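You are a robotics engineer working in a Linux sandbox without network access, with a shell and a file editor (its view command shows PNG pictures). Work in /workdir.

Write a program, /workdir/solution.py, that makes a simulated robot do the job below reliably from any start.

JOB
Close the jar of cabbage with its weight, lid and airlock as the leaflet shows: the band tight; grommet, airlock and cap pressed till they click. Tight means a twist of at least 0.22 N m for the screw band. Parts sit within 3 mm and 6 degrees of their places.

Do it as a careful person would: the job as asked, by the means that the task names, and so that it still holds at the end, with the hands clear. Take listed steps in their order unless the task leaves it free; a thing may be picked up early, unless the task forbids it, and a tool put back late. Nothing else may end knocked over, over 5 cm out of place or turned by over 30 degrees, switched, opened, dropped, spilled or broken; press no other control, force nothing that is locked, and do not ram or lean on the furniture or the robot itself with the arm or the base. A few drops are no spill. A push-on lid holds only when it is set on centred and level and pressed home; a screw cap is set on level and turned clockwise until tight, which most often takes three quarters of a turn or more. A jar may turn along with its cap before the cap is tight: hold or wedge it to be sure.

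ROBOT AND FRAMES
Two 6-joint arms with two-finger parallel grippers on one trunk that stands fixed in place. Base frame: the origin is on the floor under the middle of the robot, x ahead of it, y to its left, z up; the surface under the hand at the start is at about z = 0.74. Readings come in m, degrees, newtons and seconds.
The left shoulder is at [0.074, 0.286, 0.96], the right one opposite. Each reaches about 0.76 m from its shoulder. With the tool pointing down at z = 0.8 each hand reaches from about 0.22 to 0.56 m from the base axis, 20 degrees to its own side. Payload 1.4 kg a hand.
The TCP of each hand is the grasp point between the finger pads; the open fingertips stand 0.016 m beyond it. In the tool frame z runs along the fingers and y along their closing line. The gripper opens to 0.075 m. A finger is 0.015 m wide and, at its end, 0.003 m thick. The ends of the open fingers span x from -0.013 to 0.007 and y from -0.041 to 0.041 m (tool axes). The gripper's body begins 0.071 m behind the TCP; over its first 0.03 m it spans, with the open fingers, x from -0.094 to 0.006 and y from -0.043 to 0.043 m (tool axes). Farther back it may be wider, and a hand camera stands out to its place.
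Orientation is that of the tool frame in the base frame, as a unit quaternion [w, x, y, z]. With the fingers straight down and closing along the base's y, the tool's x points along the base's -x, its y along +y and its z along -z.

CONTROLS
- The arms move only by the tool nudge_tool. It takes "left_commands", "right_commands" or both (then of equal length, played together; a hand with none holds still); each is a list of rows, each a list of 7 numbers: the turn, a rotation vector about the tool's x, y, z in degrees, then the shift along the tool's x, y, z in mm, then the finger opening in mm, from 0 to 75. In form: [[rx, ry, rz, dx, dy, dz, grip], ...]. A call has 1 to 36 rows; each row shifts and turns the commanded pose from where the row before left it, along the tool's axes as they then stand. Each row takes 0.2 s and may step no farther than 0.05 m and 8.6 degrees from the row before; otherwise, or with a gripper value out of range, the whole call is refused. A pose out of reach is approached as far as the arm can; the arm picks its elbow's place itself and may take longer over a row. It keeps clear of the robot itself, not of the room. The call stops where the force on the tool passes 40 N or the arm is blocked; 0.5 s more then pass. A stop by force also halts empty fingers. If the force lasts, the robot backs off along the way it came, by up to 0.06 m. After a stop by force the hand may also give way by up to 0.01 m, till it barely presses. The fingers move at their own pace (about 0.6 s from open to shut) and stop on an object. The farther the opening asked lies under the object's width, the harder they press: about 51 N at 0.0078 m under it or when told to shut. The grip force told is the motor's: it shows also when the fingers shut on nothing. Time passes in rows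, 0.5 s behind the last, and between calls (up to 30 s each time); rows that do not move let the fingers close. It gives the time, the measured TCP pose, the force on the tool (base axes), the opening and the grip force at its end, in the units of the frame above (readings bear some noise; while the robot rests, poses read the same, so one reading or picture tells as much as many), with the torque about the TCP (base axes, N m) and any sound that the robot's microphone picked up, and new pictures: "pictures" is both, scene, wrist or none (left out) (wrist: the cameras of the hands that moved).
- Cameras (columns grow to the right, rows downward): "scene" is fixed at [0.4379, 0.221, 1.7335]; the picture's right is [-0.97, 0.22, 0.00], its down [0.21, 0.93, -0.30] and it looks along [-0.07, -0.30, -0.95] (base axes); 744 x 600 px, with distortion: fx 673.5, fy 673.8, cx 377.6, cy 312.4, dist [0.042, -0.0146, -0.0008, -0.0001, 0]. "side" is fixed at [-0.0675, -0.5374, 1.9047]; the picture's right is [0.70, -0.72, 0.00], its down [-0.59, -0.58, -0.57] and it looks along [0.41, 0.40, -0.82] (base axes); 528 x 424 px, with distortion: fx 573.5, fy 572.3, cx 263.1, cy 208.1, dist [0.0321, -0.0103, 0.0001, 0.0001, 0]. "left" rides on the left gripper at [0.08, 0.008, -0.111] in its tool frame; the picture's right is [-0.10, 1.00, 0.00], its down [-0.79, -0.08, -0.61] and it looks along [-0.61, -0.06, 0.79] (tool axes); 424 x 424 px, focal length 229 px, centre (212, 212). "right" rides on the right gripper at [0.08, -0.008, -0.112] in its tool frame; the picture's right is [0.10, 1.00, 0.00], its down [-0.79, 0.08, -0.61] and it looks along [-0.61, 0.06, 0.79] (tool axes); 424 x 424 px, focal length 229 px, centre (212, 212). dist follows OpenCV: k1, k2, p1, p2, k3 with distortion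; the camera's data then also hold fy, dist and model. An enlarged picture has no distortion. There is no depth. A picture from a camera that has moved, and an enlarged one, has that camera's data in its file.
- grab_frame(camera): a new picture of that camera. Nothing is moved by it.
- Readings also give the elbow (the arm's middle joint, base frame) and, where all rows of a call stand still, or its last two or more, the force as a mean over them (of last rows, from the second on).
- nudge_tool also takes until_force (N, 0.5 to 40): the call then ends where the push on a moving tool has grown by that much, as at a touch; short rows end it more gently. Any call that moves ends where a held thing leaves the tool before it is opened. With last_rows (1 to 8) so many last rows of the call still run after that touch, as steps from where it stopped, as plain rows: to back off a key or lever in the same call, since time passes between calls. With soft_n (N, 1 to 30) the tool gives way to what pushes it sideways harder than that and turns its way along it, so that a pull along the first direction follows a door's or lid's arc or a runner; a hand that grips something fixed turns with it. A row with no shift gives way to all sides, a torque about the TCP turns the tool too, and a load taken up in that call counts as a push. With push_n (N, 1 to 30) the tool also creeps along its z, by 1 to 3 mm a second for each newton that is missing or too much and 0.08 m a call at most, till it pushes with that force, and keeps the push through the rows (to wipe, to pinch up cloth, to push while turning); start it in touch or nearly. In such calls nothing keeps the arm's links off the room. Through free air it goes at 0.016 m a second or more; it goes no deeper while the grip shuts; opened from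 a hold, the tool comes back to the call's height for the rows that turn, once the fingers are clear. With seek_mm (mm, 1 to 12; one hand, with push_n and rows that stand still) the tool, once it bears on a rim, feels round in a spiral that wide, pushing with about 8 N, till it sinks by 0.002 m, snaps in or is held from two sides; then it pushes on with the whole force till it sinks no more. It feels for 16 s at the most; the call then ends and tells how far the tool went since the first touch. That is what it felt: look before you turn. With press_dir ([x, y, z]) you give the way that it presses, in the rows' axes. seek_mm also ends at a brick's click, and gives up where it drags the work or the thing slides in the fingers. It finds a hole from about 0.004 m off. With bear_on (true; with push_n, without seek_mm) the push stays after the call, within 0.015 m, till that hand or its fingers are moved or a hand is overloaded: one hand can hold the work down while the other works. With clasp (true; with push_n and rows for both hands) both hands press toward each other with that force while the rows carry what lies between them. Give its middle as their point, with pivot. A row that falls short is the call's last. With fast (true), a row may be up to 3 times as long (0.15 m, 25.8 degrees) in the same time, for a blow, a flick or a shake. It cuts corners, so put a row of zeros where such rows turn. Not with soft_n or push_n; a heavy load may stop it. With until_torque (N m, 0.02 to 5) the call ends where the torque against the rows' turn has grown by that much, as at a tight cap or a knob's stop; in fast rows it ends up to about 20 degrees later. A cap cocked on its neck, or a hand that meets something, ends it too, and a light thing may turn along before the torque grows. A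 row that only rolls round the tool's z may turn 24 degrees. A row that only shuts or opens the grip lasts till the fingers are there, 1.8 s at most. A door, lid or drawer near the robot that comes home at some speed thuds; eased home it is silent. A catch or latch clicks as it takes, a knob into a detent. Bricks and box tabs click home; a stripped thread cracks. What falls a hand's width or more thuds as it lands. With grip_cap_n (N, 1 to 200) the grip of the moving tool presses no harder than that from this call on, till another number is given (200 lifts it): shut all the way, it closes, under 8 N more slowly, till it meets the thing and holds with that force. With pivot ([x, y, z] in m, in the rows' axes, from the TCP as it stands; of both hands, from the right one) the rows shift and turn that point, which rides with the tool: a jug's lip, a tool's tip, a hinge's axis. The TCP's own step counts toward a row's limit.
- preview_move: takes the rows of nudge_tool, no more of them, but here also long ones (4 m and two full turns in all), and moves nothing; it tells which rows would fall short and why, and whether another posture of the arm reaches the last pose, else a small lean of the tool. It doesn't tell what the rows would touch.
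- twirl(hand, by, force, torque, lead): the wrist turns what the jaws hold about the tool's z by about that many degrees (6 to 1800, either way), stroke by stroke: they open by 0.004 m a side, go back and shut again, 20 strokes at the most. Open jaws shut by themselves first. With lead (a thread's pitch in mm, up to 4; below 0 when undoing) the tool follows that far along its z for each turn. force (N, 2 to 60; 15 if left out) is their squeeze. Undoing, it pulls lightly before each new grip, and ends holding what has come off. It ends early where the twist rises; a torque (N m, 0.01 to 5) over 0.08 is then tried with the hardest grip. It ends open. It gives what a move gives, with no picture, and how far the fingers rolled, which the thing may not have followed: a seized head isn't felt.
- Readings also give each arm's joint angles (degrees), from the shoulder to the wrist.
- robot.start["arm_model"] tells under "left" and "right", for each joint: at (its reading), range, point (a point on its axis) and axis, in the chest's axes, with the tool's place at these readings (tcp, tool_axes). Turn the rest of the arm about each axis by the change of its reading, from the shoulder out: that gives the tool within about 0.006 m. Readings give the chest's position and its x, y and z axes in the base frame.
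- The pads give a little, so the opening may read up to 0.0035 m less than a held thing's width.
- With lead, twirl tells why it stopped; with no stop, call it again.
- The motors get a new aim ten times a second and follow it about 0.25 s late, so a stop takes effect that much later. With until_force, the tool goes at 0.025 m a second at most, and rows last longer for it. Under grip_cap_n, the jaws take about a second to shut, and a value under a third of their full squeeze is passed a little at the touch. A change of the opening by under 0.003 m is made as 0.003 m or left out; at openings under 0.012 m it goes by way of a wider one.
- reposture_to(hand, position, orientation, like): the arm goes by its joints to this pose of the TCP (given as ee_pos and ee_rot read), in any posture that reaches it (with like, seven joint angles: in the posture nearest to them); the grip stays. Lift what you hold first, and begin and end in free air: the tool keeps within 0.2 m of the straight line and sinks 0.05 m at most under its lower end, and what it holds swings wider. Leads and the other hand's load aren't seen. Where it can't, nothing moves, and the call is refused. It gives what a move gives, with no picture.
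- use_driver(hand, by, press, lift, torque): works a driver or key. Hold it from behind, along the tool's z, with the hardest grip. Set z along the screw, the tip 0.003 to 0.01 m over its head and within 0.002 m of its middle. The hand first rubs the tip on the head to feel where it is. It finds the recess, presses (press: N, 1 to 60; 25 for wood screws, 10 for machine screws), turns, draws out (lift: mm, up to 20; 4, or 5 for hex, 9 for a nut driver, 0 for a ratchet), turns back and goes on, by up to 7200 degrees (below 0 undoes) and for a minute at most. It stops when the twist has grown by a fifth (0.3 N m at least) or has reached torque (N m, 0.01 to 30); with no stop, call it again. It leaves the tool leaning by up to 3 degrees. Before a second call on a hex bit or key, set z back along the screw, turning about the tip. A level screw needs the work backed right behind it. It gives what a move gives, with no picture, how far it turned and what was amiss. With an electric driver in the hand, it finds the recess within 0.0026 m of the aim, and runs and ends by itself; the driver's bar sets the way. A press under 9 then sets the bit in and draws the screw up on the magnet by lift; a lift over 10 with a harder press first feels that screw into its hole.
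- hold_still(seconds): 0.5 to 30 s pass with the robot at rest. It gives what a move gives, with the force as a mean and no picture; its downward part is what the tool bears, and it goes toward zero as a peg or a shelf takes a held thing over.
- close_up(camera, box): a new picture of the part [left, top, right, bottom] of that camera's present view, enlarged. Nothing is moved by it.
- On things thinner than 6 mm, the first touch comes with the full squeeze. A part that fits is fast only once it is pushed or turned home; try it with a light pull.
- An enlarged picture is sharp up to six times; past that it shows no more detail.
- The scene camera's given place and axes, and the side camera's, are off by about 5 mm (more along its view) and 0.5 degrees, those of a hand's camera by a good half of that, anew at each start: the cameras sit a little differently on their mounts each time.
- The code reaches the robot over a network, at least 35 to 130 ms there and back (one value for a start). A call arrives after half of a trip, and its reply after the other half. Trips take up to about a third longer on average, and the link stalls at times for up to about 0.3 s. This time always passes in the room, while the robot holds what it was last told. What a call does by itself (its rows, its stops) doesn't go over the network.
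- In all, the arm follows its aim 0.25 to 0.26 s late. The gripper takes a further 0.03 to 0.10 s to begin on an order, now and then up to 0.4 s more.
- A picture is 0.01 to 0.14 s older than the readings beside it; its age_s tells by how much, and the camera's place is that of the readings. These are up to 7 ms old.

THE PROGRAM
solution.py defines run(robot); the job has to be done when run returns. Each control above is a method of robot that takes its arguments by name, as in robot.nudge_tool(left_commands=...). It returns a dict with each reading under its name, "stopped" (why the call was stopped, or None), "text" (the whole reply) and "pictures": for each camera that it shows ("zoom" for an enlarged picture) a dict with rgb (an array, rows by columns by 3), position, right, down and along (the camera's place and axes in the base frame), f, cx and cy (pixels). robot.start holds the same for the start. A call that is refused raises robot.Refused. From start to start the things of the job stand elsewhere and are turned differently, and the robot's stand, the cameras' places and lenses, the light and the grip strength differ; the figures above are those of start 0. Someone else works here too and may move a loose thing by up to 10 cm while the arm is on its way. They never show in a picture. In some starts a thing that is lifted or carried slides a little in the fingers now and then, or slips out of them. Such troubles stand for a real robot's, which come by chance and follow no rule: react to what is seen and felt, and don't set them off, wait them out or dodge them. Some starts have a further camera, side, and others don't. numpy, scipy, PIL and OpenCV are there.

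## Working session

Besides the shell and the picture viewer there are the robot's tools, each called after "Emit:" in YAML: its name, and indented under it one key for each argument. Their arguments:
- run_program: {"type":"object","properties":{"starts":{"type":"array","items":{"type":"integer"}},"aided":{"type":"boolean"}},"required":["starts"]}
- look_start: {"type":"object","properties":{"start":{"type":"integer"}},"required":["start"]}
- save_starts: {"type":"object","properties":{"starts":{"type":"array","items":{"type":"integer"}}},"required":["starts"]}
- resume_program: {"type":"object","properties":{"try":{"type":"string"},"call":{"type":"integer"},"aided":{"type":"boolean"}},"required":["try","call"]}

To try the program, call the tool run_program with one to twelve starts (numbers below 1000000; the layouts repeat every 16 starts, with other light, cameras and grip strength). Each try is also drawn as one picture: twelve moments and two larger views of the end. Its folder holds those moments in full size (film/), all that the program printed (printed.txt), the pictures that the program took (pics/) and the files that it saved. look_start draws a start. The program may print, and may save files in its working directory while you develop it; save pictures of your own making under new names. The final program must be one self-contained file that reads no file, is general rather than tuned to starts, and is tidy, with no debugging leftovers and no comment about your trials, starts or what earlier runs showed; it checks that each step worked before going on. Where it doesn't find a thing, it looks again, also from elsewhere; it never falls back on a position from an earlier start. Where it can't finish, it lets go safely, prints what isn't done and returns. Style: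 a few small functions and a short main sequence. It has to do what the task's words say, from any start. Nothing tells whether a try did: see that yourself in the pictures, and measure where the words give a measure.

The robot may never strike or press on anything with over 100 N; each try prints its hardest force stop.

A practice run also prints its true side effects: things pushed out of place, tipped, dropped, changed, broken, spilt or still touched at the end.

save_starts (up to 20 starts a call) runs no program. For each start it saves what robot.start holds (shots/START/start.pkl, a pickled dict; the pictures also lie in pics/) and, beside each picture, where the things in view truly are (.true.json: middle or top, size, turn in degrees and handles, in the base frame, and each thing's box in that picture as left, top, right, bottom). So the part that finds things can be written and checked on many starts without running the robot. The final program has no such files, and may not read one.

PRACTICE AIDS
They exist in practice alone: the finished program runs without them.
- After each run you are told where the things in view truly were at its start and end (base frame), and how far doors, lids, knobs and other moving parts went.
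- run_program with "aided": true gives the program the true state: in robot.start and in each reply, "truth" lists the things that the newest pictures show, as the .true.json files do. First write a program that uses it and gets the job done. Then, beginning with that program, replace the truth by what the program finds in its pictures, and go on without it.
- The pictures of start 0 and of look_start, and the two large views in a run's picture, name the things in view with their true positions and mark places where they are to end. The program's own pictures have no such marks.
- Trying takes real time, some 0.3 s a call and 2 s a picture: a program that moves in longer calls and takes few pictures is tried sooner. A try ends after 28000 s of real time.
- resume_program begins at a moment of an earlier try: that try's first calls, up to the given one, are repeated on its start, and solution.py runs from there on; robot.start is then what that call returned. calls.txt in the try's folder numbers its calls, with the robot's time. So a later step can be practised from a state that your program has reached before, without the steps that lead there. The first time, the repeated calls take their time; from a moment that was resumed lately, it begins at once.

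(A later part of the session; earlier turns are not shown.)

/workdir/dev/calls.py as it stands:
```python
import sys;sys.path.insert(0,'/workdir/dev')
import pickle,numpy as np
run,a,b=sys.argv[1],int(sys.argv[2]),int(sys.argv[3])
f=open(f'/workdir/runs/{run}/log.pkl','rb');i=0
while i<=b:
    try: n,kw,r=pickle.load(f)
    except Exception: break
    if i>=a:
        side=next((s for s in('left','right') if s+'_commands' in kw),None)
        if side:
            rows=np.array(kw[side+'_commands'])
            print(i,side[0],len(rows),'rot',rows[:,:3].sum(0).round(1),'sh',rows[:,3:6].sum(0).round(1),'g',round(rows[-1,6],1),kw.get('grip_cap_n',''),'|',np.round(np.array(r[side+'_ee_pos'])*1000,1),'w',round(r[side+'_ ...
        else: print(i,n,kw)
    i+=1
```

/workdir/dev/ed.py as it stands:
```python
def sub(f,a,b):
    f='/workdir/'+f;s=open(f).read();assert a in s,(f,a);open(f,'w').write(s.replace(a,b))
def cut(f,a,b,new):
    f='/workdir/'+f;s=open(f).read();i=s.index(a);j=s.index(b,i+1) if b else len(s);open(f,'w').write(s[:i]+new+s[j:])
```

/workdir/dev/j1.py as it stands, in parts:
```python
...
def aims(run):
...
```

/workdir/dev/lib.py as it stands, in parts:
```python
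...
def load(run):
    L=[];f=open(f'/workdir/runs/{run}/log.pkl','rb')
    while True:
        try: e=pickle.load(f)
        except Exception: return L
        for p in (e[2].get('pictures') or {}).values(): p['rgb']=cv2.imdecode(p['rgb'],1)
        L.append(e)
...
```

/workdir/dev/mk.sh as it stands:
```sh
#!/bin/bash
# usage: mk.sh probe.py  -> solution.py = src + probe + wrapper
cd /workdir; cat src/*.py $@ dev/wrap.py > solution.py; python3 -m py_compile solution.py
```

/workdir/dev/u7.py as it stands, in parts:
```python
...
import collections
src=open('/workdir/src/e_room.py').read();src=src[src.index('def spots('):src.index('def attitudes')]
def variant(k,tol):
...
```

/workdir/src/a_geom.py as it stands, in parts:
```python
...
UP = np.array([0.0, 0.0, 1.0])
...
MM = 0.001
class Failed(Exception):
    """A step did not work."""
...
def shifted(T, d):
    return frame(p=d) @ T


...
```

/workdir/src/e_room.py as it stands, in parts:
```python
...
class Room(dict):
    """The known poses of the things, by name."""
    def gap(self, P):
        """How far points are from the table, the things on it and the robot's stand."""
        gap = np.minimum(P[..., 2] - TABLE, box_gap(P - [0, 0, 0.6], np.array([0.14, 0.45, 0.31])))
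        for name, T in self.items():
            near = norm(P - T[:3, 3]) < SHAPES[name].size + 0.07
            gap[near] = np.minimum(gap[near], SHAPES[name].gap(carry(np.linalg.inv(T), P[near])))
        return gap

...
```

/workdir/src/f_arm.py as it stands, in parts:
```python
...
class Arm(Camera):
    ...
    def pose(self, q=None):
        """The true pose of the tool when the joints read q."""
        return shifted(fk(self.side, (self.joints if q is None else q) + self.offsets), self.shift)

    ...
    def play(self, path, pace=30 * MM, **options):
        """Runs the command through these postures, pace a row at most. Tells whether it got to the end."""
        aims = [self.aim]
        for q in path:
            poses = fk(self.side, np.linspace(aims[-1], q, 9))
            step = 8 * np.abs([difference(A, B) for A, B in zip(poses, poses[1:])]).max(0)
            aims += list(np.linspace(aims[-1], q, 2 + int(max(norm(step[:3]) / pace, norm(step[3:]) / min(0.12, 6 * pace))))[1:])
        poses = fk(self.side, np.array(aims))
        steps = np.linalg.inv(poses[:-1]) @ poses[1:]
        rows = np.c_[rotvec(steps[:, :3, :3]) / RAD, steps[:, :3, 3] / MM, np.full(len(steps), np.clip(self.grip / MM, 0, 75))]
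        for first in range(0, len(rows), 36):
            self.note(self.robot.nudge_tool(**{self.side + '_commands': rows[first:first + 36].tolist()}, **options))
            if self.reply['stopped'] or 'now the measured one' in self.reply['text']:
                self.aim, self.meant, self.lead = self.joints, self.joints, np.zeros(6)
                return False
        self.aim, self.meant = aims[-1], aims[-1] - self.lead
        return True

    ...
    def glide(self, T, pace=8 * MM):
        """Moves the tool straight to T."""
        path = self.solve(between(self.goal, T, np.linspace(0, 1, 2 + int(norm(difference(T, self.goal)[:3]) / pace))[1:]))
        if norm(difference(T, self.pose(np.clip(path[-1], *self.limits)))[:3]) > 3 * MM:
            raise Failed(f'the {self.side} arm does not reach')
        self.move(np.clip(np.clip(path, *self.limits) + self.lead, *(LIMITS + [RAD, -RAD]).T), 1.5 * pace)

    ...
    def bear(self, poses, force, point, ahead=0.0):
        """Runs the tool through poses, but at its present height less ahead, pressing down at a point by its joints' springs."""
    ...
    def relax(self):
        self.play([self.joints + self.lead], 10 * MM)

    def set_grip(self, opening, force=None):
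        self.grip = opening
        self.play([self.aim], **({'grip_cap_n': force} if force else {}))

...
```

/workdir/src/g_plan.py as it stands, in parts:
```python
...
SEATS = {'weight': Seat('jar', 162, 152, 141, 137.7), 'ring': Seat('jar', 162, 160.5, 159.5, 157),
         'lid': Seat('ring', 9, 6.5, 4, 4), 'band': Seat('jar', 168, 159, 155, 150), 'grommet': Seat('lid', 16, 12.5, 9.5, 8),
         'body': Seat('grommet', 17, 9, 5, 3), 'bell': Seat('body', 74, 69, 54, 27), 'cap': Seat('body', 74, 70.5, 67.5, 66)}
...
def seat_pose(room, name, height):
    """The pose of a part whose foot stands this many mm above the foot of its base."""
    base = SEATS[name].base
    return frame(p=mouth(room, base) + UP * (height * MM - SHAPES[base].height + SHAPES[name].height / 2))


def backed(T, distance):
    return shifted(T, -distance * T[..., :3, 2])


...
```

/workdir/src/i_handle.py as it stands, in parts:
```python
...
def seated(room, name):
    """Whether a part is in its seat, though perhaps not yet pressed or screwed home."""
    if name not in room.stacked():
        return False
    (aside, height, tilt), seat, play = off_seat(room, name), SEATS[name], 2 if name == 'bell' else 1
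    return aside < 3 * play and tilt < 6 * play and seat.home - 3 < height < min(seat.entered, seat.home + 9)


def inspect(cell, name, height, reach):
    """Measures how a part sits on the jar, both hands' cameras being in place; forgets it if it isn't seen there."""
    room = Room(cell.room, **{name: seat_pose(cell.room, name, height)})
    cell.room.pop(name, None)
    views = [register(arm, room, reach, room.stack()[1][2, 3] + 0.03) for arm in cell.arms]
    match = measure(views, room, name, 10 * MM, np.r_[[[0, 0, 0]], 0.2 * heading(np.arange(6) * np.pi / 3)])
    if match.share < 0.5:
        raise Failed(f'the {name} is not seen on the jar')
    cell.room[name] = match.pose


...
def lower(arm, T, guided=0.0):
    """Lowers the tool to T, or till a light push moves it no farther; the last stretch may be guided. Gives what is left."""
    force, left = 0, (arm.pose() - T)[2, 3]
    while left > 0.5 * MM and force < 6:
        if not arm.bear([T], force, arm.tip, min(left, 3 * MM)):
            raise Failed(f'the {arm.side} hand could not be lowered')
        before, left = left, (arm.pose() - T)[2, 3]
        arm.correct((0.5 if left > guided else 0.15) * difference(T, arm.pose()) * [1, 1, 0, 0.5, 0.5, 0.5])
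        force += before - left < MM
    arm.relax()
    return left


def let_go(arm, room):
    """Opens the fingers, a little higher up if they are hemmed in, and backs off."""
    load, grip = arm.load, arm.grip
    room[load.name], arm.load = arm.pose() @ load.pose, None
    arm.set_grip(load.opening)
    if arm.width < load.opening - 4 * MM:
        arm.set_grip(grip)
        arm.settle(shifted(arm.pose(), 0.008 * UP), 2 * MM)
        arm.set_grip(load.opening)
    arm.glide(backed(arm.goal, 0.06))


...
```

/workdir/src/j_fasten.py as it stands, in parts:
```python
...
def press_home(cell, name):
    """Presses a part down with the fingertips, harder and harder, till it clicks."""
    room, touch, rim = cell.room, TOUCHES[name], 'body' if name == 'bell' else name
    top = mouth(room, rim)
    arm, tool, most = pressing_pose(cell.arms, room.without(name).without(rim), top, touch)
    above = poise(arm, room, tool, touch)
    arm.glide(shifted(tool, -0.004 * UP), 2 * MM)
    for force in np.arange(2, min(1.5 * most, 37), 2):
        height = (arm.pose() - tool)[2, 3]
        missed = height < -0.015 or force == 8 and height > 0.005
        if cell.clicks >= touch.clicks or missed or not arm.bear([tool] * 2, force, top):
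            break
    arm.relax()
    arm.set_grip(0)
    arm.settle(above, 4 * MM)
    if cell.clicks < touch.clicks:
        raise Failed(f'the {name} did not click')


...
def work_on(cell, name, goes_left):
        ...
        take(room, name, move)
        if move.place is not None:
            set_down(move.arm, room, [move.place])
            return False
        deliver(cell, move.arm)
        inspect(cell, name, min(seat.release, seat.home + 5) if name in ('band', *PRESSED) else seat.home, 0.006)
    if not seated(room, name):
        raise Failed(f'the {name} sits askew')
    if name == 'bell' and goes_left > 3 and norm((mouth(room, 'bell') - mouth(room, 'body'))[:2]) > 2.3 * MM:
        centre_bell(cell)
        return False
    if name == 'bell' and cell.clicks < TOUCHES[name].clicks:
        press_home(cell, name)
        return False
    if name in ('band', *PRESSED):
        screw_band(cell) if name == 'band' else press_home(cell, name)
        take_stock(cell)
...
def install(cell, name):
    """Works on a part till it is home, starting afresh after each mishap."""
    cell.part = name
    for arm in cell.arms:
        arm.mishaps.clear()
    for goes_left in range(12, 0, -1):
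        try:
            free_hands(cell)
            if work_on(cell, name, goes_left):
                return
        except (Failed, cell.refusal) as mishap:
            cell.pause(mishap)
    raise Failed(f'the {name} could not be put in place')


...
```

```bash
cd /workdir; python3 - <<'E'
exec(open('/workdir/dev/ed.py').read())
sub('src/e_room.py',"np.array([0.14, 0.45, 0.31])","np.array([0.185, 0.45, 0.29])")
f='src/f_arm.py'
sub(f,"""            if self.reply['stopped'] or 'now the measured one' in self.reply['text']:
""","""            if self.reply['stopped'] or any(words in self.reply['text'] for words in ('now the measured one', 'out of reach')):
                self.mishaps.append(aims[-1])
""")
f='src/i_handle.py'
sub(f,"""        force += before - left < MM
    arm.relax()
    return left
""","""        force += before - left < MM
    arm.bear([T], force / 2, arm.tip)
    return (arm.pose() - T)[2, 3]
""")
sub(f,"""        arm.set_grip(load.opening)
    arm.glide(backed(arm.goal, 0.06))
""","""        arm.set_grip(load.opening)
    arm.relax()
    arm.glide(backed(arm.goal, 0.06))
""")
sub(f,"""    room = Room(cell.room, **{name: seat_pose(cell.room, name, height)})
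""","""    room = Room(cell.room, **{name: seat_pose(cell.room, name, height)})
""")
sub(f,"""    if match.share < 0.5:
        raise Failed(f'the {name} is not seen on the jar')
""","""    if match.share < 0.5 or (match.pose - seat_pose(room, name, SEATS[name].home))[2, 3] < -3 * MM:
        raise Failed(f'the {name} is not seen on the jar')
""")
sub(f,"and seat.home - 3 < height < min(","and height < min(")
sub('src/j_fasten.py',"range(12, 0, -1)","range(20, 0, -1)")
sub('src/j_fasten.py',"goes_left > 3 and","goes_left > 8 and")
E
sed -n '/===== grommet/,/===== body/p' runs/050_start127/out.txt | grep -v -E 'register|\] jar|measure lid|recognise' | cut -c1-150 | head -24;  sed -n '/===== body/,/===== bell/p' runs/050_start132/out.txt | grep -v -E '\] jar|measure|recognise' | tail -22| head -12| cut -c1-150; grep press_home runs/050_start132/bear.txt | awk '$1>616 && $1<783' | cut -c1-110 | head -22; for r in 125 130 133; do grep -B3 -A9 'not where it was' runs/050_start$r/out.txt | grep located | cut -c1-120; done
```

```text
===== grommet 581 cpu 122
  [590] located grommet [-110.7 -148.5    9.9] t0 TRUE [-112. -149.   10.] t0
  [590] plan right lean 18 w 21.0 [-1.87 -0.4  19.75] value 1.84 None
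  [593] aim grommet 0.92 [-110.1 -148.5    9.9] t0 TRUE [-112. -149.   10.] t0
  [607] took grommet width 16.4 4.7
  [613]   measure grommet [0.38, 0.84] moved [  2.4  -0.5  -1.1   7.2 -14.6] at [ -0.6  -3.7 194.1] t17 TRUE [ -2.  -2. 194.] t15
grommet: the right arm does not reach
grommet: the right arm has no clear way
  [638] lowered, left 0.9 [-0.3 -1.2  1.5 -0.2 -0.2  0.2]
  [647] located grommet [ -33.5 -321.8   -0. ] t0 TRUE [ -35. -322.   -0.] t0
  [647] plan right lean 18 w 21.0 [-2.48  0.53 18.15] value 1.78 None
  [650] aim grommet 0.85 [ -33.2 -324.3    0. ] t0 TRUE [ -35. -322.   -0.] t0
  [663] STOPPED: stopped in row 1 (right hand): the held thing left the tool; the commanded pose is now the measured one 
  [665] took grommet width 15.5 5.8
  [671]   measure grommet [0.45, 0.76] moved [ 0.8 -0.8 -0.2 -0.4  0. ] at [ -4.2  -6.1 196.1] t0 TRUE [ -5.  -5. 196.] t0
  [683]   measure grommet [0.86, 0.81] moved [-0.9  0.3 -0.2 -0.2 -0.1] at [ -0.6   1.5 182.5] t0 TRUE [ -1.   2. 182.] t0
  [687]   measure grommet [0.84, 0.71] moved [ 0.   0.1 -0.   0.2  0.4] at [ -0.5   1.1 182.7] t0 TRUE [  0.   1. 182.] t0
  [691]   measure grommet [0.87, 0.81] moved [-0.  -0.  -0.  -0.1 -0.4] at [  0.1   0.2 182.6] t0 TRUE [  0.   0. 182.] t0
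  [694]   measure grommet [0.86, 0.8] moved [-0.  -0.   0.  -0.  -0.2] at [  0.1   0.1 182.6] t0 TRUE [  0.   0. 182.] t0
  [697]   measure grommet [0.86, 0.83] moved [ 0.   0.  -0.  -0.1 -0. ] at [  0.2   0.  182.6] t0 TRUE [  0.   0. 182.] t0
  [702]   measure grommet [0.85, 0.81] moved [ 0.  -0.1  0.   0.  -0.2] at [  1.1   0.2 183.8] t0 TRUE [  1.   0. 184.] t0
  [708] lowered, left 0.2 [ 0.1  0.1 -0.3 -0.2  0.   0.2]
  [712]   measure grommet [0.87, 0.89] moved [-0.2  0.2 -0.2  0.3  0.2] at [  0.5  -0.4 171. ] t0 TRUE [  0.   0. 170.] t0
  [712] INSPECT grommet [0.3 9.3 0.4] TRUE [  0.   0. 170.] t0
  [681] register left 0.69 [-0.2  0.5  0.3] elbow 92
  [682] register right 0.58 [-0.1 -0.2  0. ] elbow 144
  [682] INSPECT body [0.1 4.6 0.9] TRUE [  0.   0. 174.] t0
  [682] pressing right lean 28 most 34
  [690] register right 0.72 [-1.6 -1.6  1.1] elbow 44
  [697] register right 0.7 [ 0.7 -0.5 -0.5] elbow 51
  [706] register right 0.69 [ 0.1 -0.1  0. ] elbow 52
  [722]  snap
  [723]  pop
body: the body did not click
  [736] register left 0.63 [-0.2 -1.3 -1.5] elbow 92
  [737] register right 0.61 [ 0.3  2.6 -0.2] elbow 118
713 press_home 2 True [-3.2 -2.4  2.1 -0.4  0.3  0.3] [-1.9, -1.6, -0.9] [0.03, -0.01, 0.02] 0.0 
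714 press_home 4 True [-4.9 -3.1 -0.4 -0.9  1.1  0.3] [-1.9, -0.6, -0.9] [0.0, -0.02, -0.02] 0.0 
715 press_home 6 True [-5.5 -4.4 -1.7 -1.1  1.4  0.1] [-1.5, -0.2, 1.1] [0.0, 0.02, 0.01] 0.0 
716 press_home 8 True [-7.3 -4.  -3.9 -1.1  1.9  0.2] [1.2, -0.5, 7.4] [-0.09, 0.12, -0.03] 0.0 
717 press_home 10 True [-7.9 -3.6 -4.5 -1.1  1.7  0.1] [-1.6, -0.2, 6.5] [-0.08, 0.12, -0.03] 0.0 
718 press_home 12 True [-8.2 -4.1 -5.2 -1.1  1.8  0. ] [-1.2, -0.3, 8.7] [-0.11, 0.08, 0.02] 0.0 
719 press_home 14 True [-8.2 -4.1 -6.1 -1.3  1.9 -0. ] [0.4, 0.7, 11.8] [-0.08, 0.12, -0.01] 0.0 
720 press_home 16 True [-8.5 -4.8 -7.3 -1.3  1.9  0.1] [-0.1, 0.6, 14.0] [-0.08, 0.1, -0.04] 0.0 
721 press_home 18 True [-8.6 -5.  -7.9 -1.3  2.1  0.2] [0.9, 0.3, 16.8] [-0.05, 0.19, -0.01] 0.0 
722 press_home 20 True [-8.8 -5.  -8.4 -1.3  2.2  0.2] [1.1, 0.8, 19.7] [-0.23, 0.29, -0.02] 0.0 snap
763 press_home 2 True [ 0.4  0.3 -0.4  0.3 -0.4  0.2] [0.5, 0.6, 1.9] [0.0, -0.04, 0.0] 0.0 
764 press_home 4 True [-2.  -0.9 -0.8 -0.1  0.2  0.2] [-1.5, 0.2, 1.4] [0.01, 0.0, 0.06] 0.0 
765 press_home 6 True [-1.  -0.1 -1.3  0.2  0.2  0.3] [-0.3, -0.2, 2.9] [0.02, 0.01, 0.02] 0.0 
766 press_home 8 True [-0.9  0.2 -2.3  0.4  0.   0.2] [0.6, 0.2, 6.9] [-0.02, 0.08, 0.0] 0.0 
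767 press_home 10 True [-1.4  0.2 -2.9  0.5  0.2  0.1] [-0.4, -0.5, 7.3] [0.01, -0.03, -0.01] 0.0 
768 press_home 12 True [-1.7  0.2 -3.5  0.4  0.4  0.2] [-1.0, 0.1, 9.8] [0.01, 0.03, 0.01] 0.0 
769 press_home 14 True [-2.9 -0.7 -4.3  0.3  0.7  0.1] [0.3, -0.5, 11.1] [-0.03, -0.02, 0.0] 0.0 
770 press_home 16 True [-1.7  1.  -5.5  0.7  0.3  0.2] [0.8, 1.2, 14.5] [0.0, 0.03, 0.01] 0.0 snap
  [70] located weight [ 43.6 195.5  17.2] t0 TRUE [ 42. 195.  17.] t0
  [858] located bell [ -40.1 -284.9   -5.3] t89 TRUE [ -35. -285.   -6.] t89
  [870] located bell [ -40.1 -284.9   -5.4] t89 TRUE [ -35. -285.   -6.] t89
  [913] located bell [ 12.9 -92.9  -0.2] t0 TRUE [ 13. -93.   0.] t0
  [932] located bell [ 85.  -83.8  -0.6] t1 TRUE [ 85. -84.   0.] t0
```

```bash
cd /workdir; cat > dev/g4.py <<'E'
import glob,re,sys,numpy as np
out=[]
for d in sorted(sum([glob.glob(f'/workdir/runs/{k}_start*') for k in sys.argv[1:]],[])):
    rows=[];s=d[-3:]+':'
    for l in open(d+'/bear.txt'):
        if 'press_home' not in l: continue
        v=np.array(re.search(r'\[(.*?)\]',l)[1].split(),float);f=float(l.split()[2])
        if f==2: first=np.hypot(*v[:2]);rows=[]
        rows.append(np.hypot(*v[:2]))
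        if 'snap' in l: s+=f' {first:.1f}>{rows[min(2,len(rows)-1)]:.1f}>{rows[-1]:.1f}@{f:.0f}'
    print(s)
E
python3 dev/g4.py 047 050; python3 dev/calls.py 050_start132 697 716 | cut -c1-130
```

```text
111: 1.3>0.6>1.7@26 2.1>2.6>5.1@22 1.4>1.1>1.0@12
112: 0.4>0.1>0.2@12 0.9>1.2>4.1@22 3.0>3.8>3.9@14
113: 0.7>0.3>1.5@18 3.3>6.1>8.4@18 2.3>2.4>4.6@18
114: 1.2>2.4>3.0@18 1.7>1.3>0.7@16 4.1>4.5>6.3@20
115: 2.7>2.9>2.8@18 2.8>2.6>5.0@22 3.5>3.0>3.8@14
116: 1.5>1.7>1.8@22 1.9>1.8>3.0@18 2.3>2.4>3.8@18
117: 0.9>1.2>2.3@16 0.9>0.4>2.8@20 3.1>3.5>4.1@18
118: 1.1>1.6>2.7@18 1.9>3.1>4.5@18 1.8>2.1>4.0@18
119: 0.1>0.5>0.9@20 1.7>2.5>4.1@20 2.8>5.6>6.4@18
120: 4.6>5.9>8.4@18 4.1>0.8>0.7@18
121: 1.0>1.4>1.9@16 0.2>1.0>2.4@20 0.6>0.4>0.3@20
122: 1.4>1.4>2.8@16 2.2>3.5>7.6@22
123: 0.5>0.6>0.4@20 0.4>1.5>2.7@20 2.4>3.5>3.7@20
124: 2.3>3.0>3.6@20 2.5>3.2>4.9@18
125: 1.4>3.6>3.6@10 1.3>1.2>3.0@18 2.0>1.7>2.8@16
126: 0.8>1.2>1.4@12 0.6>1.6>3.6@20 0.5>0.4>1.4@14
127: 0.8>0.3>0.4@14 0.2>0.1>3.5@24 2.4>3.2>4.2@18
128: 0.3>1.6>1.4@16 0.7>0.9>1.9@18
129:
130: 0.5>0.4>0.3@10 0.8>1.7>3.3@18 2.0>2.2>2.6@18
131: 0.8>0.5>0.7@14 0.5>0.4>1.6@18 2.0>2.3>2.4@16
132: 1.3>1.7>1.2@12 4.0>7.0>10.1@20 0.5>1.0>2.0@16 1.1>0.6>0.8@16
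133: 1.1>1.2>1.4@18 0.3>1.8>2.9@20 0.6>1.0>0.9@18
134: 1.2>0.7>1.2@20 3.6>4.8>6.8@20 2.1>5.1>5.7@14
697 close_up {'camera': 'right', 'box': [94, 0, 338, 236]}
698 r 1 rot [-0. -0.  0.] sh [-0.1  0.8  0.6] g 0.0  | [ 480.3  -70.8 1017.4] w 0.0 40.8 [1.2, 0.4, -0.3]  
699 r 1 rot [-0.  0.  0.] sh [0.2 0.5 0.8] g 0.0  | [ 481.1  -70.  1018. ] w 0.0 41.0 [3.0, 2.2, 0.9]  
700 r 1 rot [-0.2  0.2  0.2] sh [1.3 1.2 0.8] g 0.0  | [ 479.5  -70.5 1013.1] w 0.0 40.9 [3.3, 1.0, 0.2]  
701 r 1 rot [ 0.2 -0.2  0.1] sh [-1.8 -0.6 -2.9] g 0.0  | [ 479.1  -70.5 1016.1] w 0.0 40.2 [-0.1, -0.5, -1.1]  
702 r 1 rot [ 0.1 -0.1 -0.1] sh [-0.3 -0.7 -0.3] g 0.0  | [ 480.6  -70.3 1018.4] w 0.0 41.1 [-2.6, -1.1, -2.7]  
703 r 1 rot [-0.3  0.2  0. ] sh [1.2 0.9 1.2] g 0.0  | [ 479.9  -70.1 1018.6] w 0.0 40.7 [-2.7, -0.8, -1.4]  
704 r 1 rot [-0.1  0.2  0.1] sh [1.4 0.3 1.4] g 0.0  | [ 480.6  -70.3 1018.5] w 0.0 41.4 [1.2, 0.4, 0.2]  
705 r 1 rot [-0.3  0.2  0. ] sh [1.2 0.9 1.3] g 0.0  | [ 479.5  -70.4 1016.1] w 0.0 40.8 [1.4, 0.6, 1.2]  
706 close_up {'camera': 'right', 'box': [95, 0, 336, 237]}
707 r 1 rot [-0. -0.  0.] sh [-0.   0.1  0. ] g 0.0  | [ 479.5  -70.5 1016.2] w 0.0 41.0 [1.0, 0.6, 1.7]  
708 r 2 rot [ 0. -0.  0.] sh [ 7.6  1.4 13. ] g 0.0  | [478.2 -71.4 998.1] w 0.0 40.7 [3.1, 2.4, 1.4]  
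709 r 1 rot [ 0.4 -0.5 -0.4] sh [-2.9 -1.9 -2.1] g 0.0  | [480.  -70.4 999.9] w 0.0 41.4 [-0.1, 0.0, -0.7]  
710 r 1 rot [-0.  -0.1 -0.1] sh [-0.9 -0.1 -1.5] g 0.0  | [ 479.7  -70.  1000. ] w 0.0 40.8 [-1.0, 0.9, -1.0]  
711 r 1 rot [-0.  -0.1 -0.1] sh [-0.6 -0.4 -1.5] g 0.0  | [ 480.1  -70.2 1002.4] w 0.0 41.5 [-0.8, -0.2, -1.3]  
712 r 6 rot [-0.  0. -0.] sh [5.5 0.9 9.5] g 0.0  | [481.  -69.9 995.3] w 0.0 40.4 [2.4, 0.3, 2.5]  
713 r 2 rot [-1.   1.2  0.6] sh [4.1 2.5 1.6] g 0.0  | [476.9 -72.6 996.6] w 0.0 41.4 [-1.9, -1.6, -0.9]  
714 r 2 rot [-1.   1.2  0.6] sh [5.5 2.7 4.1] g 0.0  | [475.2 -73.3 993.8] w 0.0 41.1 [-1.9, -0.6, -0.9]  
715 r 2 rot [-1.   1.2  0.6] sh [7.4 3.  7.7] g 0.0  | [474.7 -74.6 992.4] w 0.0 40.5 [-1.5, -0.2, 1.1]  
716 r 2 rot [-1.   1.2  0.6] sh [6.8 2.9 6.6] g 0.0  | [472.9 -74.2 990.1] w 0.0 41.2 [1.2, -0.5, 7.4]  
```

```bash
cd /workdir; python3 - <<'E'
exec(open('/workdir/dev/ed.py').read())
f='src/j_fasten.py'
sub(f,"""    arm.glide(shifted(tool, -0.004 * UP), 2 * MM)
    for force in np.arange(2, min(1.5 * most, 37), 2):
""","""    lower(arm, shifted(tool, -0.008 * UP))
    for force in np.arange(6, min(1.5 * most, 37), 2):
""")
E
cat dev/q1.py | head -30; echo "050_start128 cap" > dev/resume.txt; dev/mk.sh
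```

```text
exec(open('/workdir/dev/lib.py').read());cv2.setNumThreads(1)
def lean_of(T): return np.arctan2(-T[2,0],-T[2,2])/RAD
for n in map(int,sys.argv[1:]):
    run=glob.glob(f'/workdir/runs/0[23][90]_start{n}')[0];arms,_=state(run+'/state_end.pkl')
    for a in arms: a.offsets*=0;a.shift*=0
    room=Room(pickle.load(open(run+'/recal.pkl','rb'))[0]);line=[];t0=time.time()
    for k in PARTS:
        s=f'{k}({angle(room[k][:3,2],UP)/RAD:.0f})'
        for i in range(3):
            try: m=plan(arms,room,k)
            except Failed as e: m=None
            if m is None: s+=" FAIL";break
            s+=f' {m.arm.side[0]}{lean_of(m.pick):.0f}w{m.width/MM:.0f}:{m.value:.1f}'
            if m.place is None: break
            room[k]=m.place;s+=f'->t{angle(m.place[:3,2],UP)/RAD:.0f}'
        line.append(s);room[k]=seat_pose(room,k,SEATS[k].home)
    print(n%16,'jar',room['jar'][:2,3],' | '.join(line),f'{time.time()-t0:.0f}s',flush=True)
```

Emit:
resume_program:
  try: "050_start128"
  call: 811
  aided: true

```text
start 128: the program ran to its end; ended at 1493 s after 171 calls; force stops 0; side effects: none; picture: runs/051_start128/film.png
truly, at the start (base frame, m): fermenting jar middle [0.416, -0.057, 0.821], turned -108.0 degrees; clay weight middle [0.484, 0.08, 0.768], turned -101.0 degrees; sealing ring middle [0.527, 0.19, 0.762], turned 180.0 degrees; pierced lid middle [0.34, 0.094, 0.761], turned 22.0 degrees; float bell middle [0.511, -0.32, 0.756], turned -43.0 degrees; screw band middle [0.382, 0.229, 0.763], turned -133.0 degrees; rubber grommet middle [0.512, -0.262, 0.748], turned -57.0 degrees; airlock body middle [0.459, -0.157, 0.757], turned 87.0 degrees; airlock cap middle [0.352, -0.287, 0.758], turned -79.0 degrees; airlock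 board middle [0.43, -0.26, 0.749], turned -90.0 degrees; lid board middle [0.447, 0.134, 0.749], turned -101.0 degrees
truly, at the end (base frame, m): fermenting jar middle [0.416, -0.056, 0.821], turned -117.0 degrees; clay weight middle [0.416, -0.056, 0.888], turned -124.0 degrees; sealing ring middle [0.416, -0.057, 0.901], turned 137.0 degrees; pierced lid middle [0.416, -0.057, 0.909], turned -83.0 degrees; float bell middle [0.417, -0.056, 0.955], turned -7.0 degrees; screw band middle [0.416, -0.056, 0.9], turned -5.0 degrees; rubber grommet middle [0.416, -0.057, 0.918], turned -21.0 degrees; airlock body middle [0.416, -0.057, 0.949], turned -153.0 degrees; airlock cap middle [0.416, -0.057, 0.984], turned 8.0 degrees
truly, parts that move: pizza box right side turns from 90 (shut) to 0 (open) degrees: 0 at the start, 0 to 0 on the way, 0 at the end; pizza box right back ear turns from 90 (shut) to 0 (open) degrees: 0 at the start, 0 to 0 on the way, 0 at the end
```

```bash
cd /workdir; grep -v -E 'register|\] jar|measure|recognise' runs/051_start128/out.txt | cut -c1-160; tail -18 runs/051_start128/bear.txt | cut -c1-110; echo "050_start132 body" > dev/resume.txt; dev/mk.sh
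```

```text
===== cap 811 cpu 1
  [825] located cap [ -63.7 -232.3   13.2] t49 TRUE [ -65. -231.   13.] t49
  [825] plan right lean -30 w 41.0 [ 2.77  0.   13.49] value 1.34 (array([ 0.32, -0.4 ,  0.75]), array([0., 0., 1.]))
  [828] aim cap 0.74 [ -61.7 -233.    12.9] t49 TRUE [ -65. -231.   13.] t49
  [839] took cap width 39.8 13.3
  [852] lowered, left 3.7 [-0.6 -0.7  3.7  0.1 -0.   0.3]
  [865] located cap [-106.2 -340.    -0.5] t0 TRUE [-107. -337.   -0.] t0
  [865] plan right lean 24 w 41.0 [-0.91  1.01 13.94] value 1.89 None
  [868] aim cap 0.94 [-104.4 -340.3    0.8] t1 TRUE [-107. -337.   -0.] t0
  [875] took cap width 40.2 14.3
  [921] lowered, left -0.0 [ 0.1  0.5 -0.  -0.   0.1 -0. ]
  [926] INSPECT cap [ 0.2 67.4  0.8] TRUE [  1.   0. 239.] t0
  [926] pressing right lean 20 most 34
  [958] lowered, left 11.2 [-3.7 -1.2 11.2 -0.4  0.5  0.1]
  [966]  snap
  [979] INSPECT cap [ 0.2 66.   0.6] TRUE [  0.  -1. 238.] t0
the jar is closed
calls 982 cpu 55
920 lower 0 True [ 0.1  0.6 -0.  -0.   0.1 -0. ] [1.0, 0.4, 3.4] [0.01, 0.02, -0.01] 40.2 
921 lower 0.0 True [ 0.1  0.5 -0.  -0.   0.1 -0. ] [0.5, 0.4, 2.6] [-0.03, 0.01, -0.02] 40.2 
951 lower 0 True [ 0.2  1.2 12.1  0.1 -0.1  0.1] [0.7, 0.2, -0.3] [0.03, 0.03, 0.03] 9.6 
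952 lower 1 True [ 0.5 -1.1 10.2  0.1  0.  -0.1] [0.4, -0.2, -1.4] [0.03, 0.0, 0.0] 9.6 
953 lower 1 True [ 0.1 -0.8 10.1  0.1  0.  -0. ] [1.8, 1.3, 0.7] [0.0, 0.06, 0.0] 9.6 
954 lower 2 True [-0.1 -0.4  9.7 -0.1  0.  -0.1] [1.0, 0.5, 2.1] [0.01, -0.01, 0.01] 9.6 
955 lower 3 True [-0.9  0.4  9.3  0.   0.   0.1] [-1.4, -0.7, 1.1] [-0.01, -0.01, 0.0] 9.6 
956 lower 4 True [-0.7 -0.4  9.5  0.1 -0.1 -0. ] [1.9, 0.4, 3.0] [-0.01, 0.01, -0.01] 9.6 
957 lower 5 True [-0.7 -0.2  9.3  0.  -0.1  0.1] [1.1, 1.5, 5.2] [-0.01, 0.04, -0.01] 9.6 
958 lower 3.0 True [-3.7 -1.2 11.2 -0.4  0.5  0.1] [0.6, 0.6, 0.8] [-0.01, 0.03, 0.02] 9.6 
959 press_home 6 True [-3.  -2.   1.2 -0.5  0.7  0.1] [-1.2, -1.3, 1.4] [0.05, 0.02, 0.0] 9.6 
960 press_home 8 True [-3.  -2.   0.7 -0.6  0.7  0.1] [-1.6, -1.1, 4.1] [0.05, -0.04, 0.03] 9.6 
961 press_home 10 True [-2.8 -2.1  0.4 -0.6  0.9 -0. ] [0.1, 0.4, 8.0] [0.01, 0.02, 0.0] 9.6 
962 press_home 12 True [-2.7 -2.4 -0.  -0.6  0.8 -0. ] [-0.2, 1.1, 9.4] [0.0, -0.04, 0.01] 9.6 
963 press_home 14 True [-2.8 -2.7 -0.5 -0.6  0.8 -0. ] [-2.7, -1.5, 11.0] [0.03, -0.02, -0.01] 9.6 
964 press_home 16 True [-3.  -2.1 -0.8 -0.6  0.9 -0. ] [0.4, -0.4, 14.4] [0.01, 0.01, -0.01] 9.6 
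965 press_home 18 True [-3.3 -2.3 -1.2 -0.7  1.  -0. ] [-1.6, -0.1, 14.9] [-0.01, 0.01, 0.0] 9.6 
966 press_home 20 True [-2.9 -2.1 -2.2 -0.7  1.  -0. ] [0.0, -0.1, 18.0] [0.01, -0.03, -0.01] 9.6 snap
```

Emit:
resume_program:
  try: "050_start132"
  call: 616
  aided: true

```text
start 132: the program ran to its end; ended at 1496 s after 402 calls; force stops 0; side effects: none; picture: runs/052_start132/film.png
truly, at the start (base frame, m): fermenting jar middle [0.478, -0.079, 0.821], turned -3.0 degrees; clay weight middle [0.532, 0.103, 0.768], turned -52.0 degrees; sealing ring middle [0.512, 0.196, 0.762], turned 101.0 degrees; pierced lid middle [0.454, 0.036, 0.766], turned -65.0 degrees; float bell middle [0.512, -0.275, 0.774], turned -86.0 degrees; screw band middle [0.414, 0.114, 0.768], turned 180.0 degrees; rubber grommet middle [0.412, -0.223, 0.758], turned -88.0 degrees; airlock body middle [0.411, -0.382, 0.757], turned -111.0 degrees; airlock cap middle [0.332, -0.279, 0.746], turned -163.0 degrees; airlock board middle [0.449, -0.258, 0.749], turned -88.0 degrees; lid board middle [0.49, 0.128, 0.749], turned -72.0 degrees
truly, at the end (base frame, m): fermenting jar middle [0.477, -0.078, 0.821], turned -9.0 degrees; clay weight middle [0.477, -0.079, 0.888], turned -70.0 degrees; sealing ring middle [0.477, -0.077, 0.901], turned 58.0 degrees; pierced lid middle [0.477, -0.077, 0.909], turned -133.0 degrees; float bell middle [0.477, -0.077, 0.955], turned -61.0 degrees; screw band middle [0.477, -0.078, 0.9], turned -69.0 degrees; rubber grommet middle [0.477, -0.077, 0.918], turned -82.0 degrees; airlock body middle [0.477, -0.077, 0.949], turned -159.0 degrees; airlock cap middle [0.477, -0.077, 0.984], turned 25.0 degrees
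```

```bash
cd /workdir; grep -v -E 'register|\] jar|measure|recognise' runs/052_start132/out.txt | cut -c1-160; grep -B14 -m1 snap runs/052_start132/bear.txt | cut -c1-110; echo "050_start129 grommet" > dev/resume.txt; dev/mk.sh
```

```text
===== body 616 cpu 1
  [625] located body [ -66.5 -301.9  -20.2] t90 TRUE [ -66. -304.  -20.] t90
  [625] plan right lean 72 w 34.0 [-7.47  1.59  4.88] value 1.83 None
  [629] aim body 0.71 [ -66.5 -303.3  -19.5] t90 TRUE [ -66. -304.  -20.] t90
  [641] took body width 33.4 15.6
  [666] lowered, left -0.8 [ 0.4  0.6 -0.8  0.3  0.  -0.1]
  [671] INSPECT body [0.1 4.6 0.7] TRUE [  0.   1. 174.] t0
  [671] pressing right lean 28 most 34
  [702] lowered, left 7.3 [-0.3 -0.7  7.3  0.1 -0.3 -0.2]
  [710]  snap
  [723] INSPECT body [0.1 3.1 0.3] TRUE [  0.   1. 172.] t0
===== bell 723 cpu 23
  [732] located bell [  33.9 -195.5   18.2] t0 TRUE [  34. -197.   18.] t0
  [732] plan right lean 30 w 22.0 [-3.4   0.   23.64] value 1.73 None
  [735] aim bell 0.85 [  37.  -196.2   16.2] t0 TRUE [  34. -197.   18.] t0
  [748] took bell width 21.1 6.7
  [798] lowered, left -3.5 [-0.6  0.4 -3.5 -0.5  0.3  0.1]
  [846] INSPECT bell [ 0.7 27.1  0.7] TRUE [  0.   1. 199.] t0
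===== cap 846 cpu 52
  [856] located cap [-144.  -198.3   -0.9] t180 TRUE [-145. -201.   -0.] t180
  [856] plan left lean -132 w 41.0 [  5.13   8.88 -11.34] value -1.08 (array([0.46, 0.14, 0.78]), array([ 0., -1.,  0.]))
  [861] aim cap 0.83 [-142.4 -201.1    4. ] t179 TRUE [-145. -201.   -0.] t180
  [874] took cap width 39.7 13.6
  [883] lowered, left -1.2 [-2.1  0.4 -1.2  0.1  0.3  0.2]
  [896] located cap [-18.4 221.2  32.5] t90 TRUE [-21. 220.  33.] t90
  [896] plan left lean 78 w 41.0 [-0.86  8.13  0.01] value 1.53 None
  [899] aim cap 0.75 [-18.6 221.1  31.5] t90 TRUE [-21. 220.  33.] t90
  [910] took cap width 40.0 13.9
  [959] lowered, left -1.0 [-0.4  1.1 -1.   0.6  0.4 -0.2]
  [964] INSPECT cap [ 0.2 67.4  0.3] TRUE [  0.   1. 239.] t0
  [964] pressing right lean 25 most 33
  [996] lowered, left 7.5 [-1.9  0.5  7.5 -0.2  0.2  0. ]
  [1002]  snap
  [1015] INSPECT cap [ 0.3 65.9  0.4] TRUE [  0.   1. 238.] t0
the jar is closed
calls 1018 cpu 100
696 lower 0 True [ 0.9 -0.6  8.1  0.2 -0.3 -0. ] [0.4, 0.5, 0.6] [-0.06, 0.04, 0.03] 0.0 
697 lower 1 True [ 0.   0.5  7.3  0.1 -0.4 -0. ] [-0.4, 0.5, 0.4] [-0.04, 0.06, -0.01] 0.0 
698 lower 2 True [ 0.1  0.2  7.1  0.2 -0.4  0. ] [0.8, -0.5, 1.7] [-0.02, 0.0, -0.02] 0.0 
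699 lower 3 True [ 0.2 -0.6  7.4  0.2 -0.5 -0.1] [2.9, 1.4, 4.2] [-0.03, 0.03, 0.02] 0.0 
700 lower 4 True [-0.3 -0.3  6.9  0.2 -0.4 -0. ] [0.2, -0.8, 2.8] [0.0, 0.04, 0.03] 0.0 
701 lower 5 True [-1.2  0.4  6.1 -0.  -0.3  0.1] [-2.9, -0.5, 1.9] [0.02, -0.03, 0.0] 0.0 
702 lower 3.0 True [-0.3 -0.7  7.3  0.1 -0.3 -0.2] [-0.7, 0.0, 0.1] [0.01, -0.04, 0.03] 0.0 
703 press_home 6 True [-0.3 -1.1 -1.6  0.  -0.2 -0.2] [-1.1, -0.8, 1.8] [0.02, 0.03, -0.01] 0.0 
704 press_home 8 True [-0.4 -1.  -2.1 -0.1  0.1 -0.2] [-1.3, 0.1, 4.8] [0.01, -0.05, 0.05] 0.0 
705 press_home 10 True [-0.3 -1.  -2.6 -0.2  0.2 -0.1] [-0.3, 0.3, 7.3] [0.04, 0.03, 0.0] 0.0 
706 press_home 12 True [-0.7 -0.6 -3.2 -0.4  0.2 -0.2] [0.6, 0.4, 8.2] [0.02, 0.02, 0.03] 0.0 
707 press_home 14 True [-0.7 -1.  -3.8 -0.4  0.2 -0.2] [2.4, 0.1, 12.6] [-0.04, 0.07, -0.01] 0.0 
708 press_home 16 True [-1.6 -0.7 -4.6 -0.4  0.2 -0.2] [0.9, 0.9, 15.2] [0.02, 0.05, -0.04] 0.0 
709 press_home 18 True [-1.6 -1.6 -5.3 -0.4  0.2 -0.2] [0.0, 0.8, 16.8] [0.0, 0.06, -0.02] 0.0 
710 press_home 20 True [-1.6 -0.9 -6.7 -0.4  0.2 -0.2] [0.3, -0.3, 17.9] [0.0, 0.04, -0.06] 0.0 snap
```

Emit:
resume_program:
  try: "050_start129"
  call: 474
  aided: true

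```text
start 129: the program ran to its end; ended at 1544 s after 549 calls; force stops 0; side effects: none; picture: runs/053_start129/film.png
truly, at the start (base frame, m): fermenting jar middle [0.504, -0.053, 0.821], turned 105.0 degrees; clay weight middle [0.495, 0.127, 0.768], turned 137.0 degrees; sealing ring middle [0.544, 0.21, 0.762], turned -87.0 degrees; pierced lid middle [0.394, 0.104, 0.753], turned 167.0 degrees; float bell middle [0.483, -0.145, 0.774], turned 42.0 degrees; screw band middle [0.437, 0.228, 0.768], turned -44.0 degrees; rubber grommet middle [0.389, -0.178, 0.75], turned -91.0 degrees; airlock body middle [0.571, -0.247, 0.757], turned 3.0 degrees; airlock cap middle [0.444, -0.246, 0.764], turned -90.0 degrees; airlock board middle [0.48, -0.21, 0.749], turned -90.0 degrees; lid board middle [0.5, 0.162, 0.749], turned -87.0 degrees
truly, at the end (base frame, m): fermenting jar middle [0.505, -0.051, 0.821], turned 97.0 degrees; clay weight middle [0.506, -0.051, 0.888], turned 118.0 degrees; sealing ring middle [0.504, -0.052, 0.901], turned -119.0 degrees; pierced lid middle [0.504, -0.051, 0.909], turned 125.0 degrees; float bell middle [0.505, -0.051, 0.955], turned 53.0 degrees; screw band middle [0.505, -0.051, 0.9], turned 97.0 degrees; rubber grommet middle [0.504, -0.051, 0.918], turned 40.0 degrees; airlock body middle [0.504, -0.051, 0.949], turned -146.0 degrees; airlock cap middle [0.504, -0.051, 0.984], turned -64.0 degrees
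```

```bash
cd /workdir; grep -v -E 'register|\] jar|measure|recognise|aim|located|took' runs/053_start129/out.txt | cut -c1-160; rm dev/resume.txt; dev/mk.sh
```

```text
===== grommet 474 cpu 1
  [483] plan left lean -66 w 14.0 [11.71  2.49  1.77] value 0.44 (array([ 0.32, -0.16,  0.75]), array([0., 1., 0.]))
  [514] lowered, left 0.7 [-0.7 -0.1  0.7 -0.2 -0.2 -0.1]
  [525] plan right lean 60 w 21.0 [ 0.93 -8.84 16.35] value 1.2 None
  [561] lowered, left 0.1 [-0.2  0.6  0.1 -0.   0.3  0.1]
  [566] INSPECT grommet [0.4 9.3 0.5] TRUE [ -1.  -1. 170.] t0
  [566] pressing right lean 23 most 30
  [603] lowered, left 7.4 [-0.9 -1.2  7.4 -0.1  0.3 -0.1]
  [607]  snap
  [620] INSPECT grommet [0.  8.  0.6] TRUE [ -1.   0. 170.] t0
===== body 620 cpu 34
  [630] plan right lean -90 w 9.0 [ -0.42   3.98 -31.75] value 0.67 (array([ 0.32, -0.16,  0.76]), array([ 0., -1.,  0.]))
  [660] lowered, left -0.6 [ 0.9  1.  -0.6  0.3 -0.3  0.1]
  [673] plan right lean 60 w 34.0 [ 0.93  8.84 29.35] value 1.53 None
  [721] lowered, left -0.0 [-1.9 -0.3 -0.  -0.3  0.5  0.2]
  [726] INSPECT body [0.1 4.9 0.5] TRUE [  0.   0. 174.] t0
  [726] pressing right lean 30 most 22
  [757] lowered, left 8.8 [-0.9 -0.9  8.8 -0.   0.3 -0.1]
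  [764]  snap
  [777] INSPECT body [0.  3.1 0.7] TRUE [ -1.   0. 172.] t0
===== bell 777 cpu 85
  [787] plan right lean 42 w 22.0 [-5.3  -2.36 22.68] value 1.56 None
  [837] lowered, left -0.6 [ 1.8  0.1 -0.6  0.   0.2 -0.1]
  [878] INSPECT bell [ 0.2 27.1  0.3] TRUE [  0.  -1. 199.] t0
===== cap 878 cpu 110
  [894] plan right lean 36 w 41.0 [-2.8  -0.6  13.74] value 2.0 None
  [961] lowered, left -0.3 [-0.3  0.2 -0.3 -0.3  0.5  0.2]
  [966] INSPECT cap [ 0.  67.5  0.5] TRUE [  0.   0. 239.] t0
  [966] pressing right lean 40 most 26
  [1000] lowered, left 8.6 [-1.1 -0.2  8.6 -0.3  0.4 -0.2]
  [1007]  snap
  [1020] INSPECT cap [ 0.1 66.   0.4] TRUE [ -1.   0. 238.] t0
the jar is closed
calls 1023 cpu 153
```

```bash
cd /workdir; ls dev/resume.txt 2>&1; cp -r src bak/src_053; ls -d runs/0[23][90]_start* | tr '\n' ' '; N=$(ls -d runs/0[23][90]_start* | sed 's/.*start//' | tr '\n' ' '); echo; A=($N); (timeout 560 python3 dev/q1.py ${A[@]:0:8} > /tmp/q1a.txt 2>&1 &); timeout 560 python3 dev/q1.py ${A[@]:8:8} > /tmp/q1b.txt 2>&1; sleep 5; cat /tmp/q1a.txt /tmp/q1b.txt | cut -c1-330
```

```text
ls: cannot access 'dev/resume.txt': No such file or directory
runs/020_start10 runs/029_start48 runs/029_start50 runs/029_start54 runs/029_start55 runs/030_start49 runs/030_start51 runs/030_start52 runs/030_start53 runs/030_start56 runs/030_start57 runs/030_start59 runs/030_start60 runs/030_start61 runs/030_start62 runs/030_start63 runs/039_start85 
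Traceback (most recent call last):
  File "/workdir/dev/q1.py", line 4, in <module>
    run=glob.glob(f'/workdir/runs/0[23][90]_start{n}')[0];arms,_=state(run+'/state_end.pkl')
                                                                 ~~~~~^^^^^^^^^^^^^^^^^^^^^^
  File "<string>", line 60, in state
FileNotFoundError: [Errno 2] No such file or directory: '/workdir/runs/020_start10/state_end.pkl'
5 jar [ 0.39 -0.07] weight(0) r18w14:2.3 | ring(48) l24w7:1.3 | lid(0) r12w25:2.7 | band(0) l24w60:2.4 | grommet(0) r12w21:1.8 | body(90) r66w34:1.5 | bell(0) r18w22:1.8 | cap(50) r24w41:2.1 17s
8 jar [ 0.53 -0.03] weight(52) l66w14:0.6 | ring(0) l36w7:1.4 | lid(0) l42w25:2.5 | band(27) l36w60:2.1 | grommet(0) r36w21:1.6 | body(90) r108w34:1.1->t90 r60w34:1.9 | bell(0) r42w22:1.6 | cap(0) r42w41:1.8 25s
9 jar [ 0.41 -0.08] weight(0) l24w14:2.3 | ring(0) l24w7:1.6 | lid(0) r12w25:2.7 | band(23) r66w60:1.3 | grommet(0) r42w21:1.2 | body(90) r60w34:1.6 | bell(0) r24w22:1.7 | cap(0) r24w41:2.2 13s
11 jar [0.45 0.09] weight(0) l18w14:2.3 | ring(0) l12w7:1.7 | lid(0) l12w25:2.7 | band(28) l18w60:2.4 | grommet(0) l18w21:1.8 | body(1) r36w34:2.4 | bell(0) l30w22:1.7 | cap(0) l30w41:2.1 14s
12 jar [ 0.44 -0.02] weight(0) l24w14:2.3 | ring(0) l24w7:1.6 | lid(0) l24w25:2.6 | band(30) l24w60:2.3 | grommet(0) r18w21:2.1 | body(90) r102w34:1.0->t90 r60w34:1.9 | bell(0) r30w22:1.7 | cap(0) r30w41:2.0 30s
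13 jar [ 0.57 -0.13] weight(0) r48w14:1.8 | ring(0) l54w7:1.2 | lid(0) r42w25:2.5 | band(0) r30w60:2.3 | grommet(0) r36w21:1.5 | body(90) r90w34:1.0 | bell(0) r42w22:1.6 | cap(0) r42w41:1.9 24s
14 jar [ 0.49 -0.05] weight(48) l54w14:1.6 | ring(0) l36w7:1.4 | lid(0) r24w25:2.6 | band(25) r54w60:1.9 | grommet(180) r144w14:-1.1->t90 l72w21:1.1 | body(0) r30w34:2.5 | bell(89) r-90w22:0.3->t90 r72w22:1.0 | cap(0) r36w41:2.0 44s
15 jar [ 0.43 -0.07] weight(53) r-12w14:0.9->t0 r18w14:2.3 | ring(0) l30w7:1.5 | lid(0) r12w25:2.7 | band(23) r42w60:2.1 | grommet(0) r12w21:1.8 | body(0) r18w34:2.7 | bell(0) r24w22:1.6 | cap(0) r24w41:2.0 18s
```

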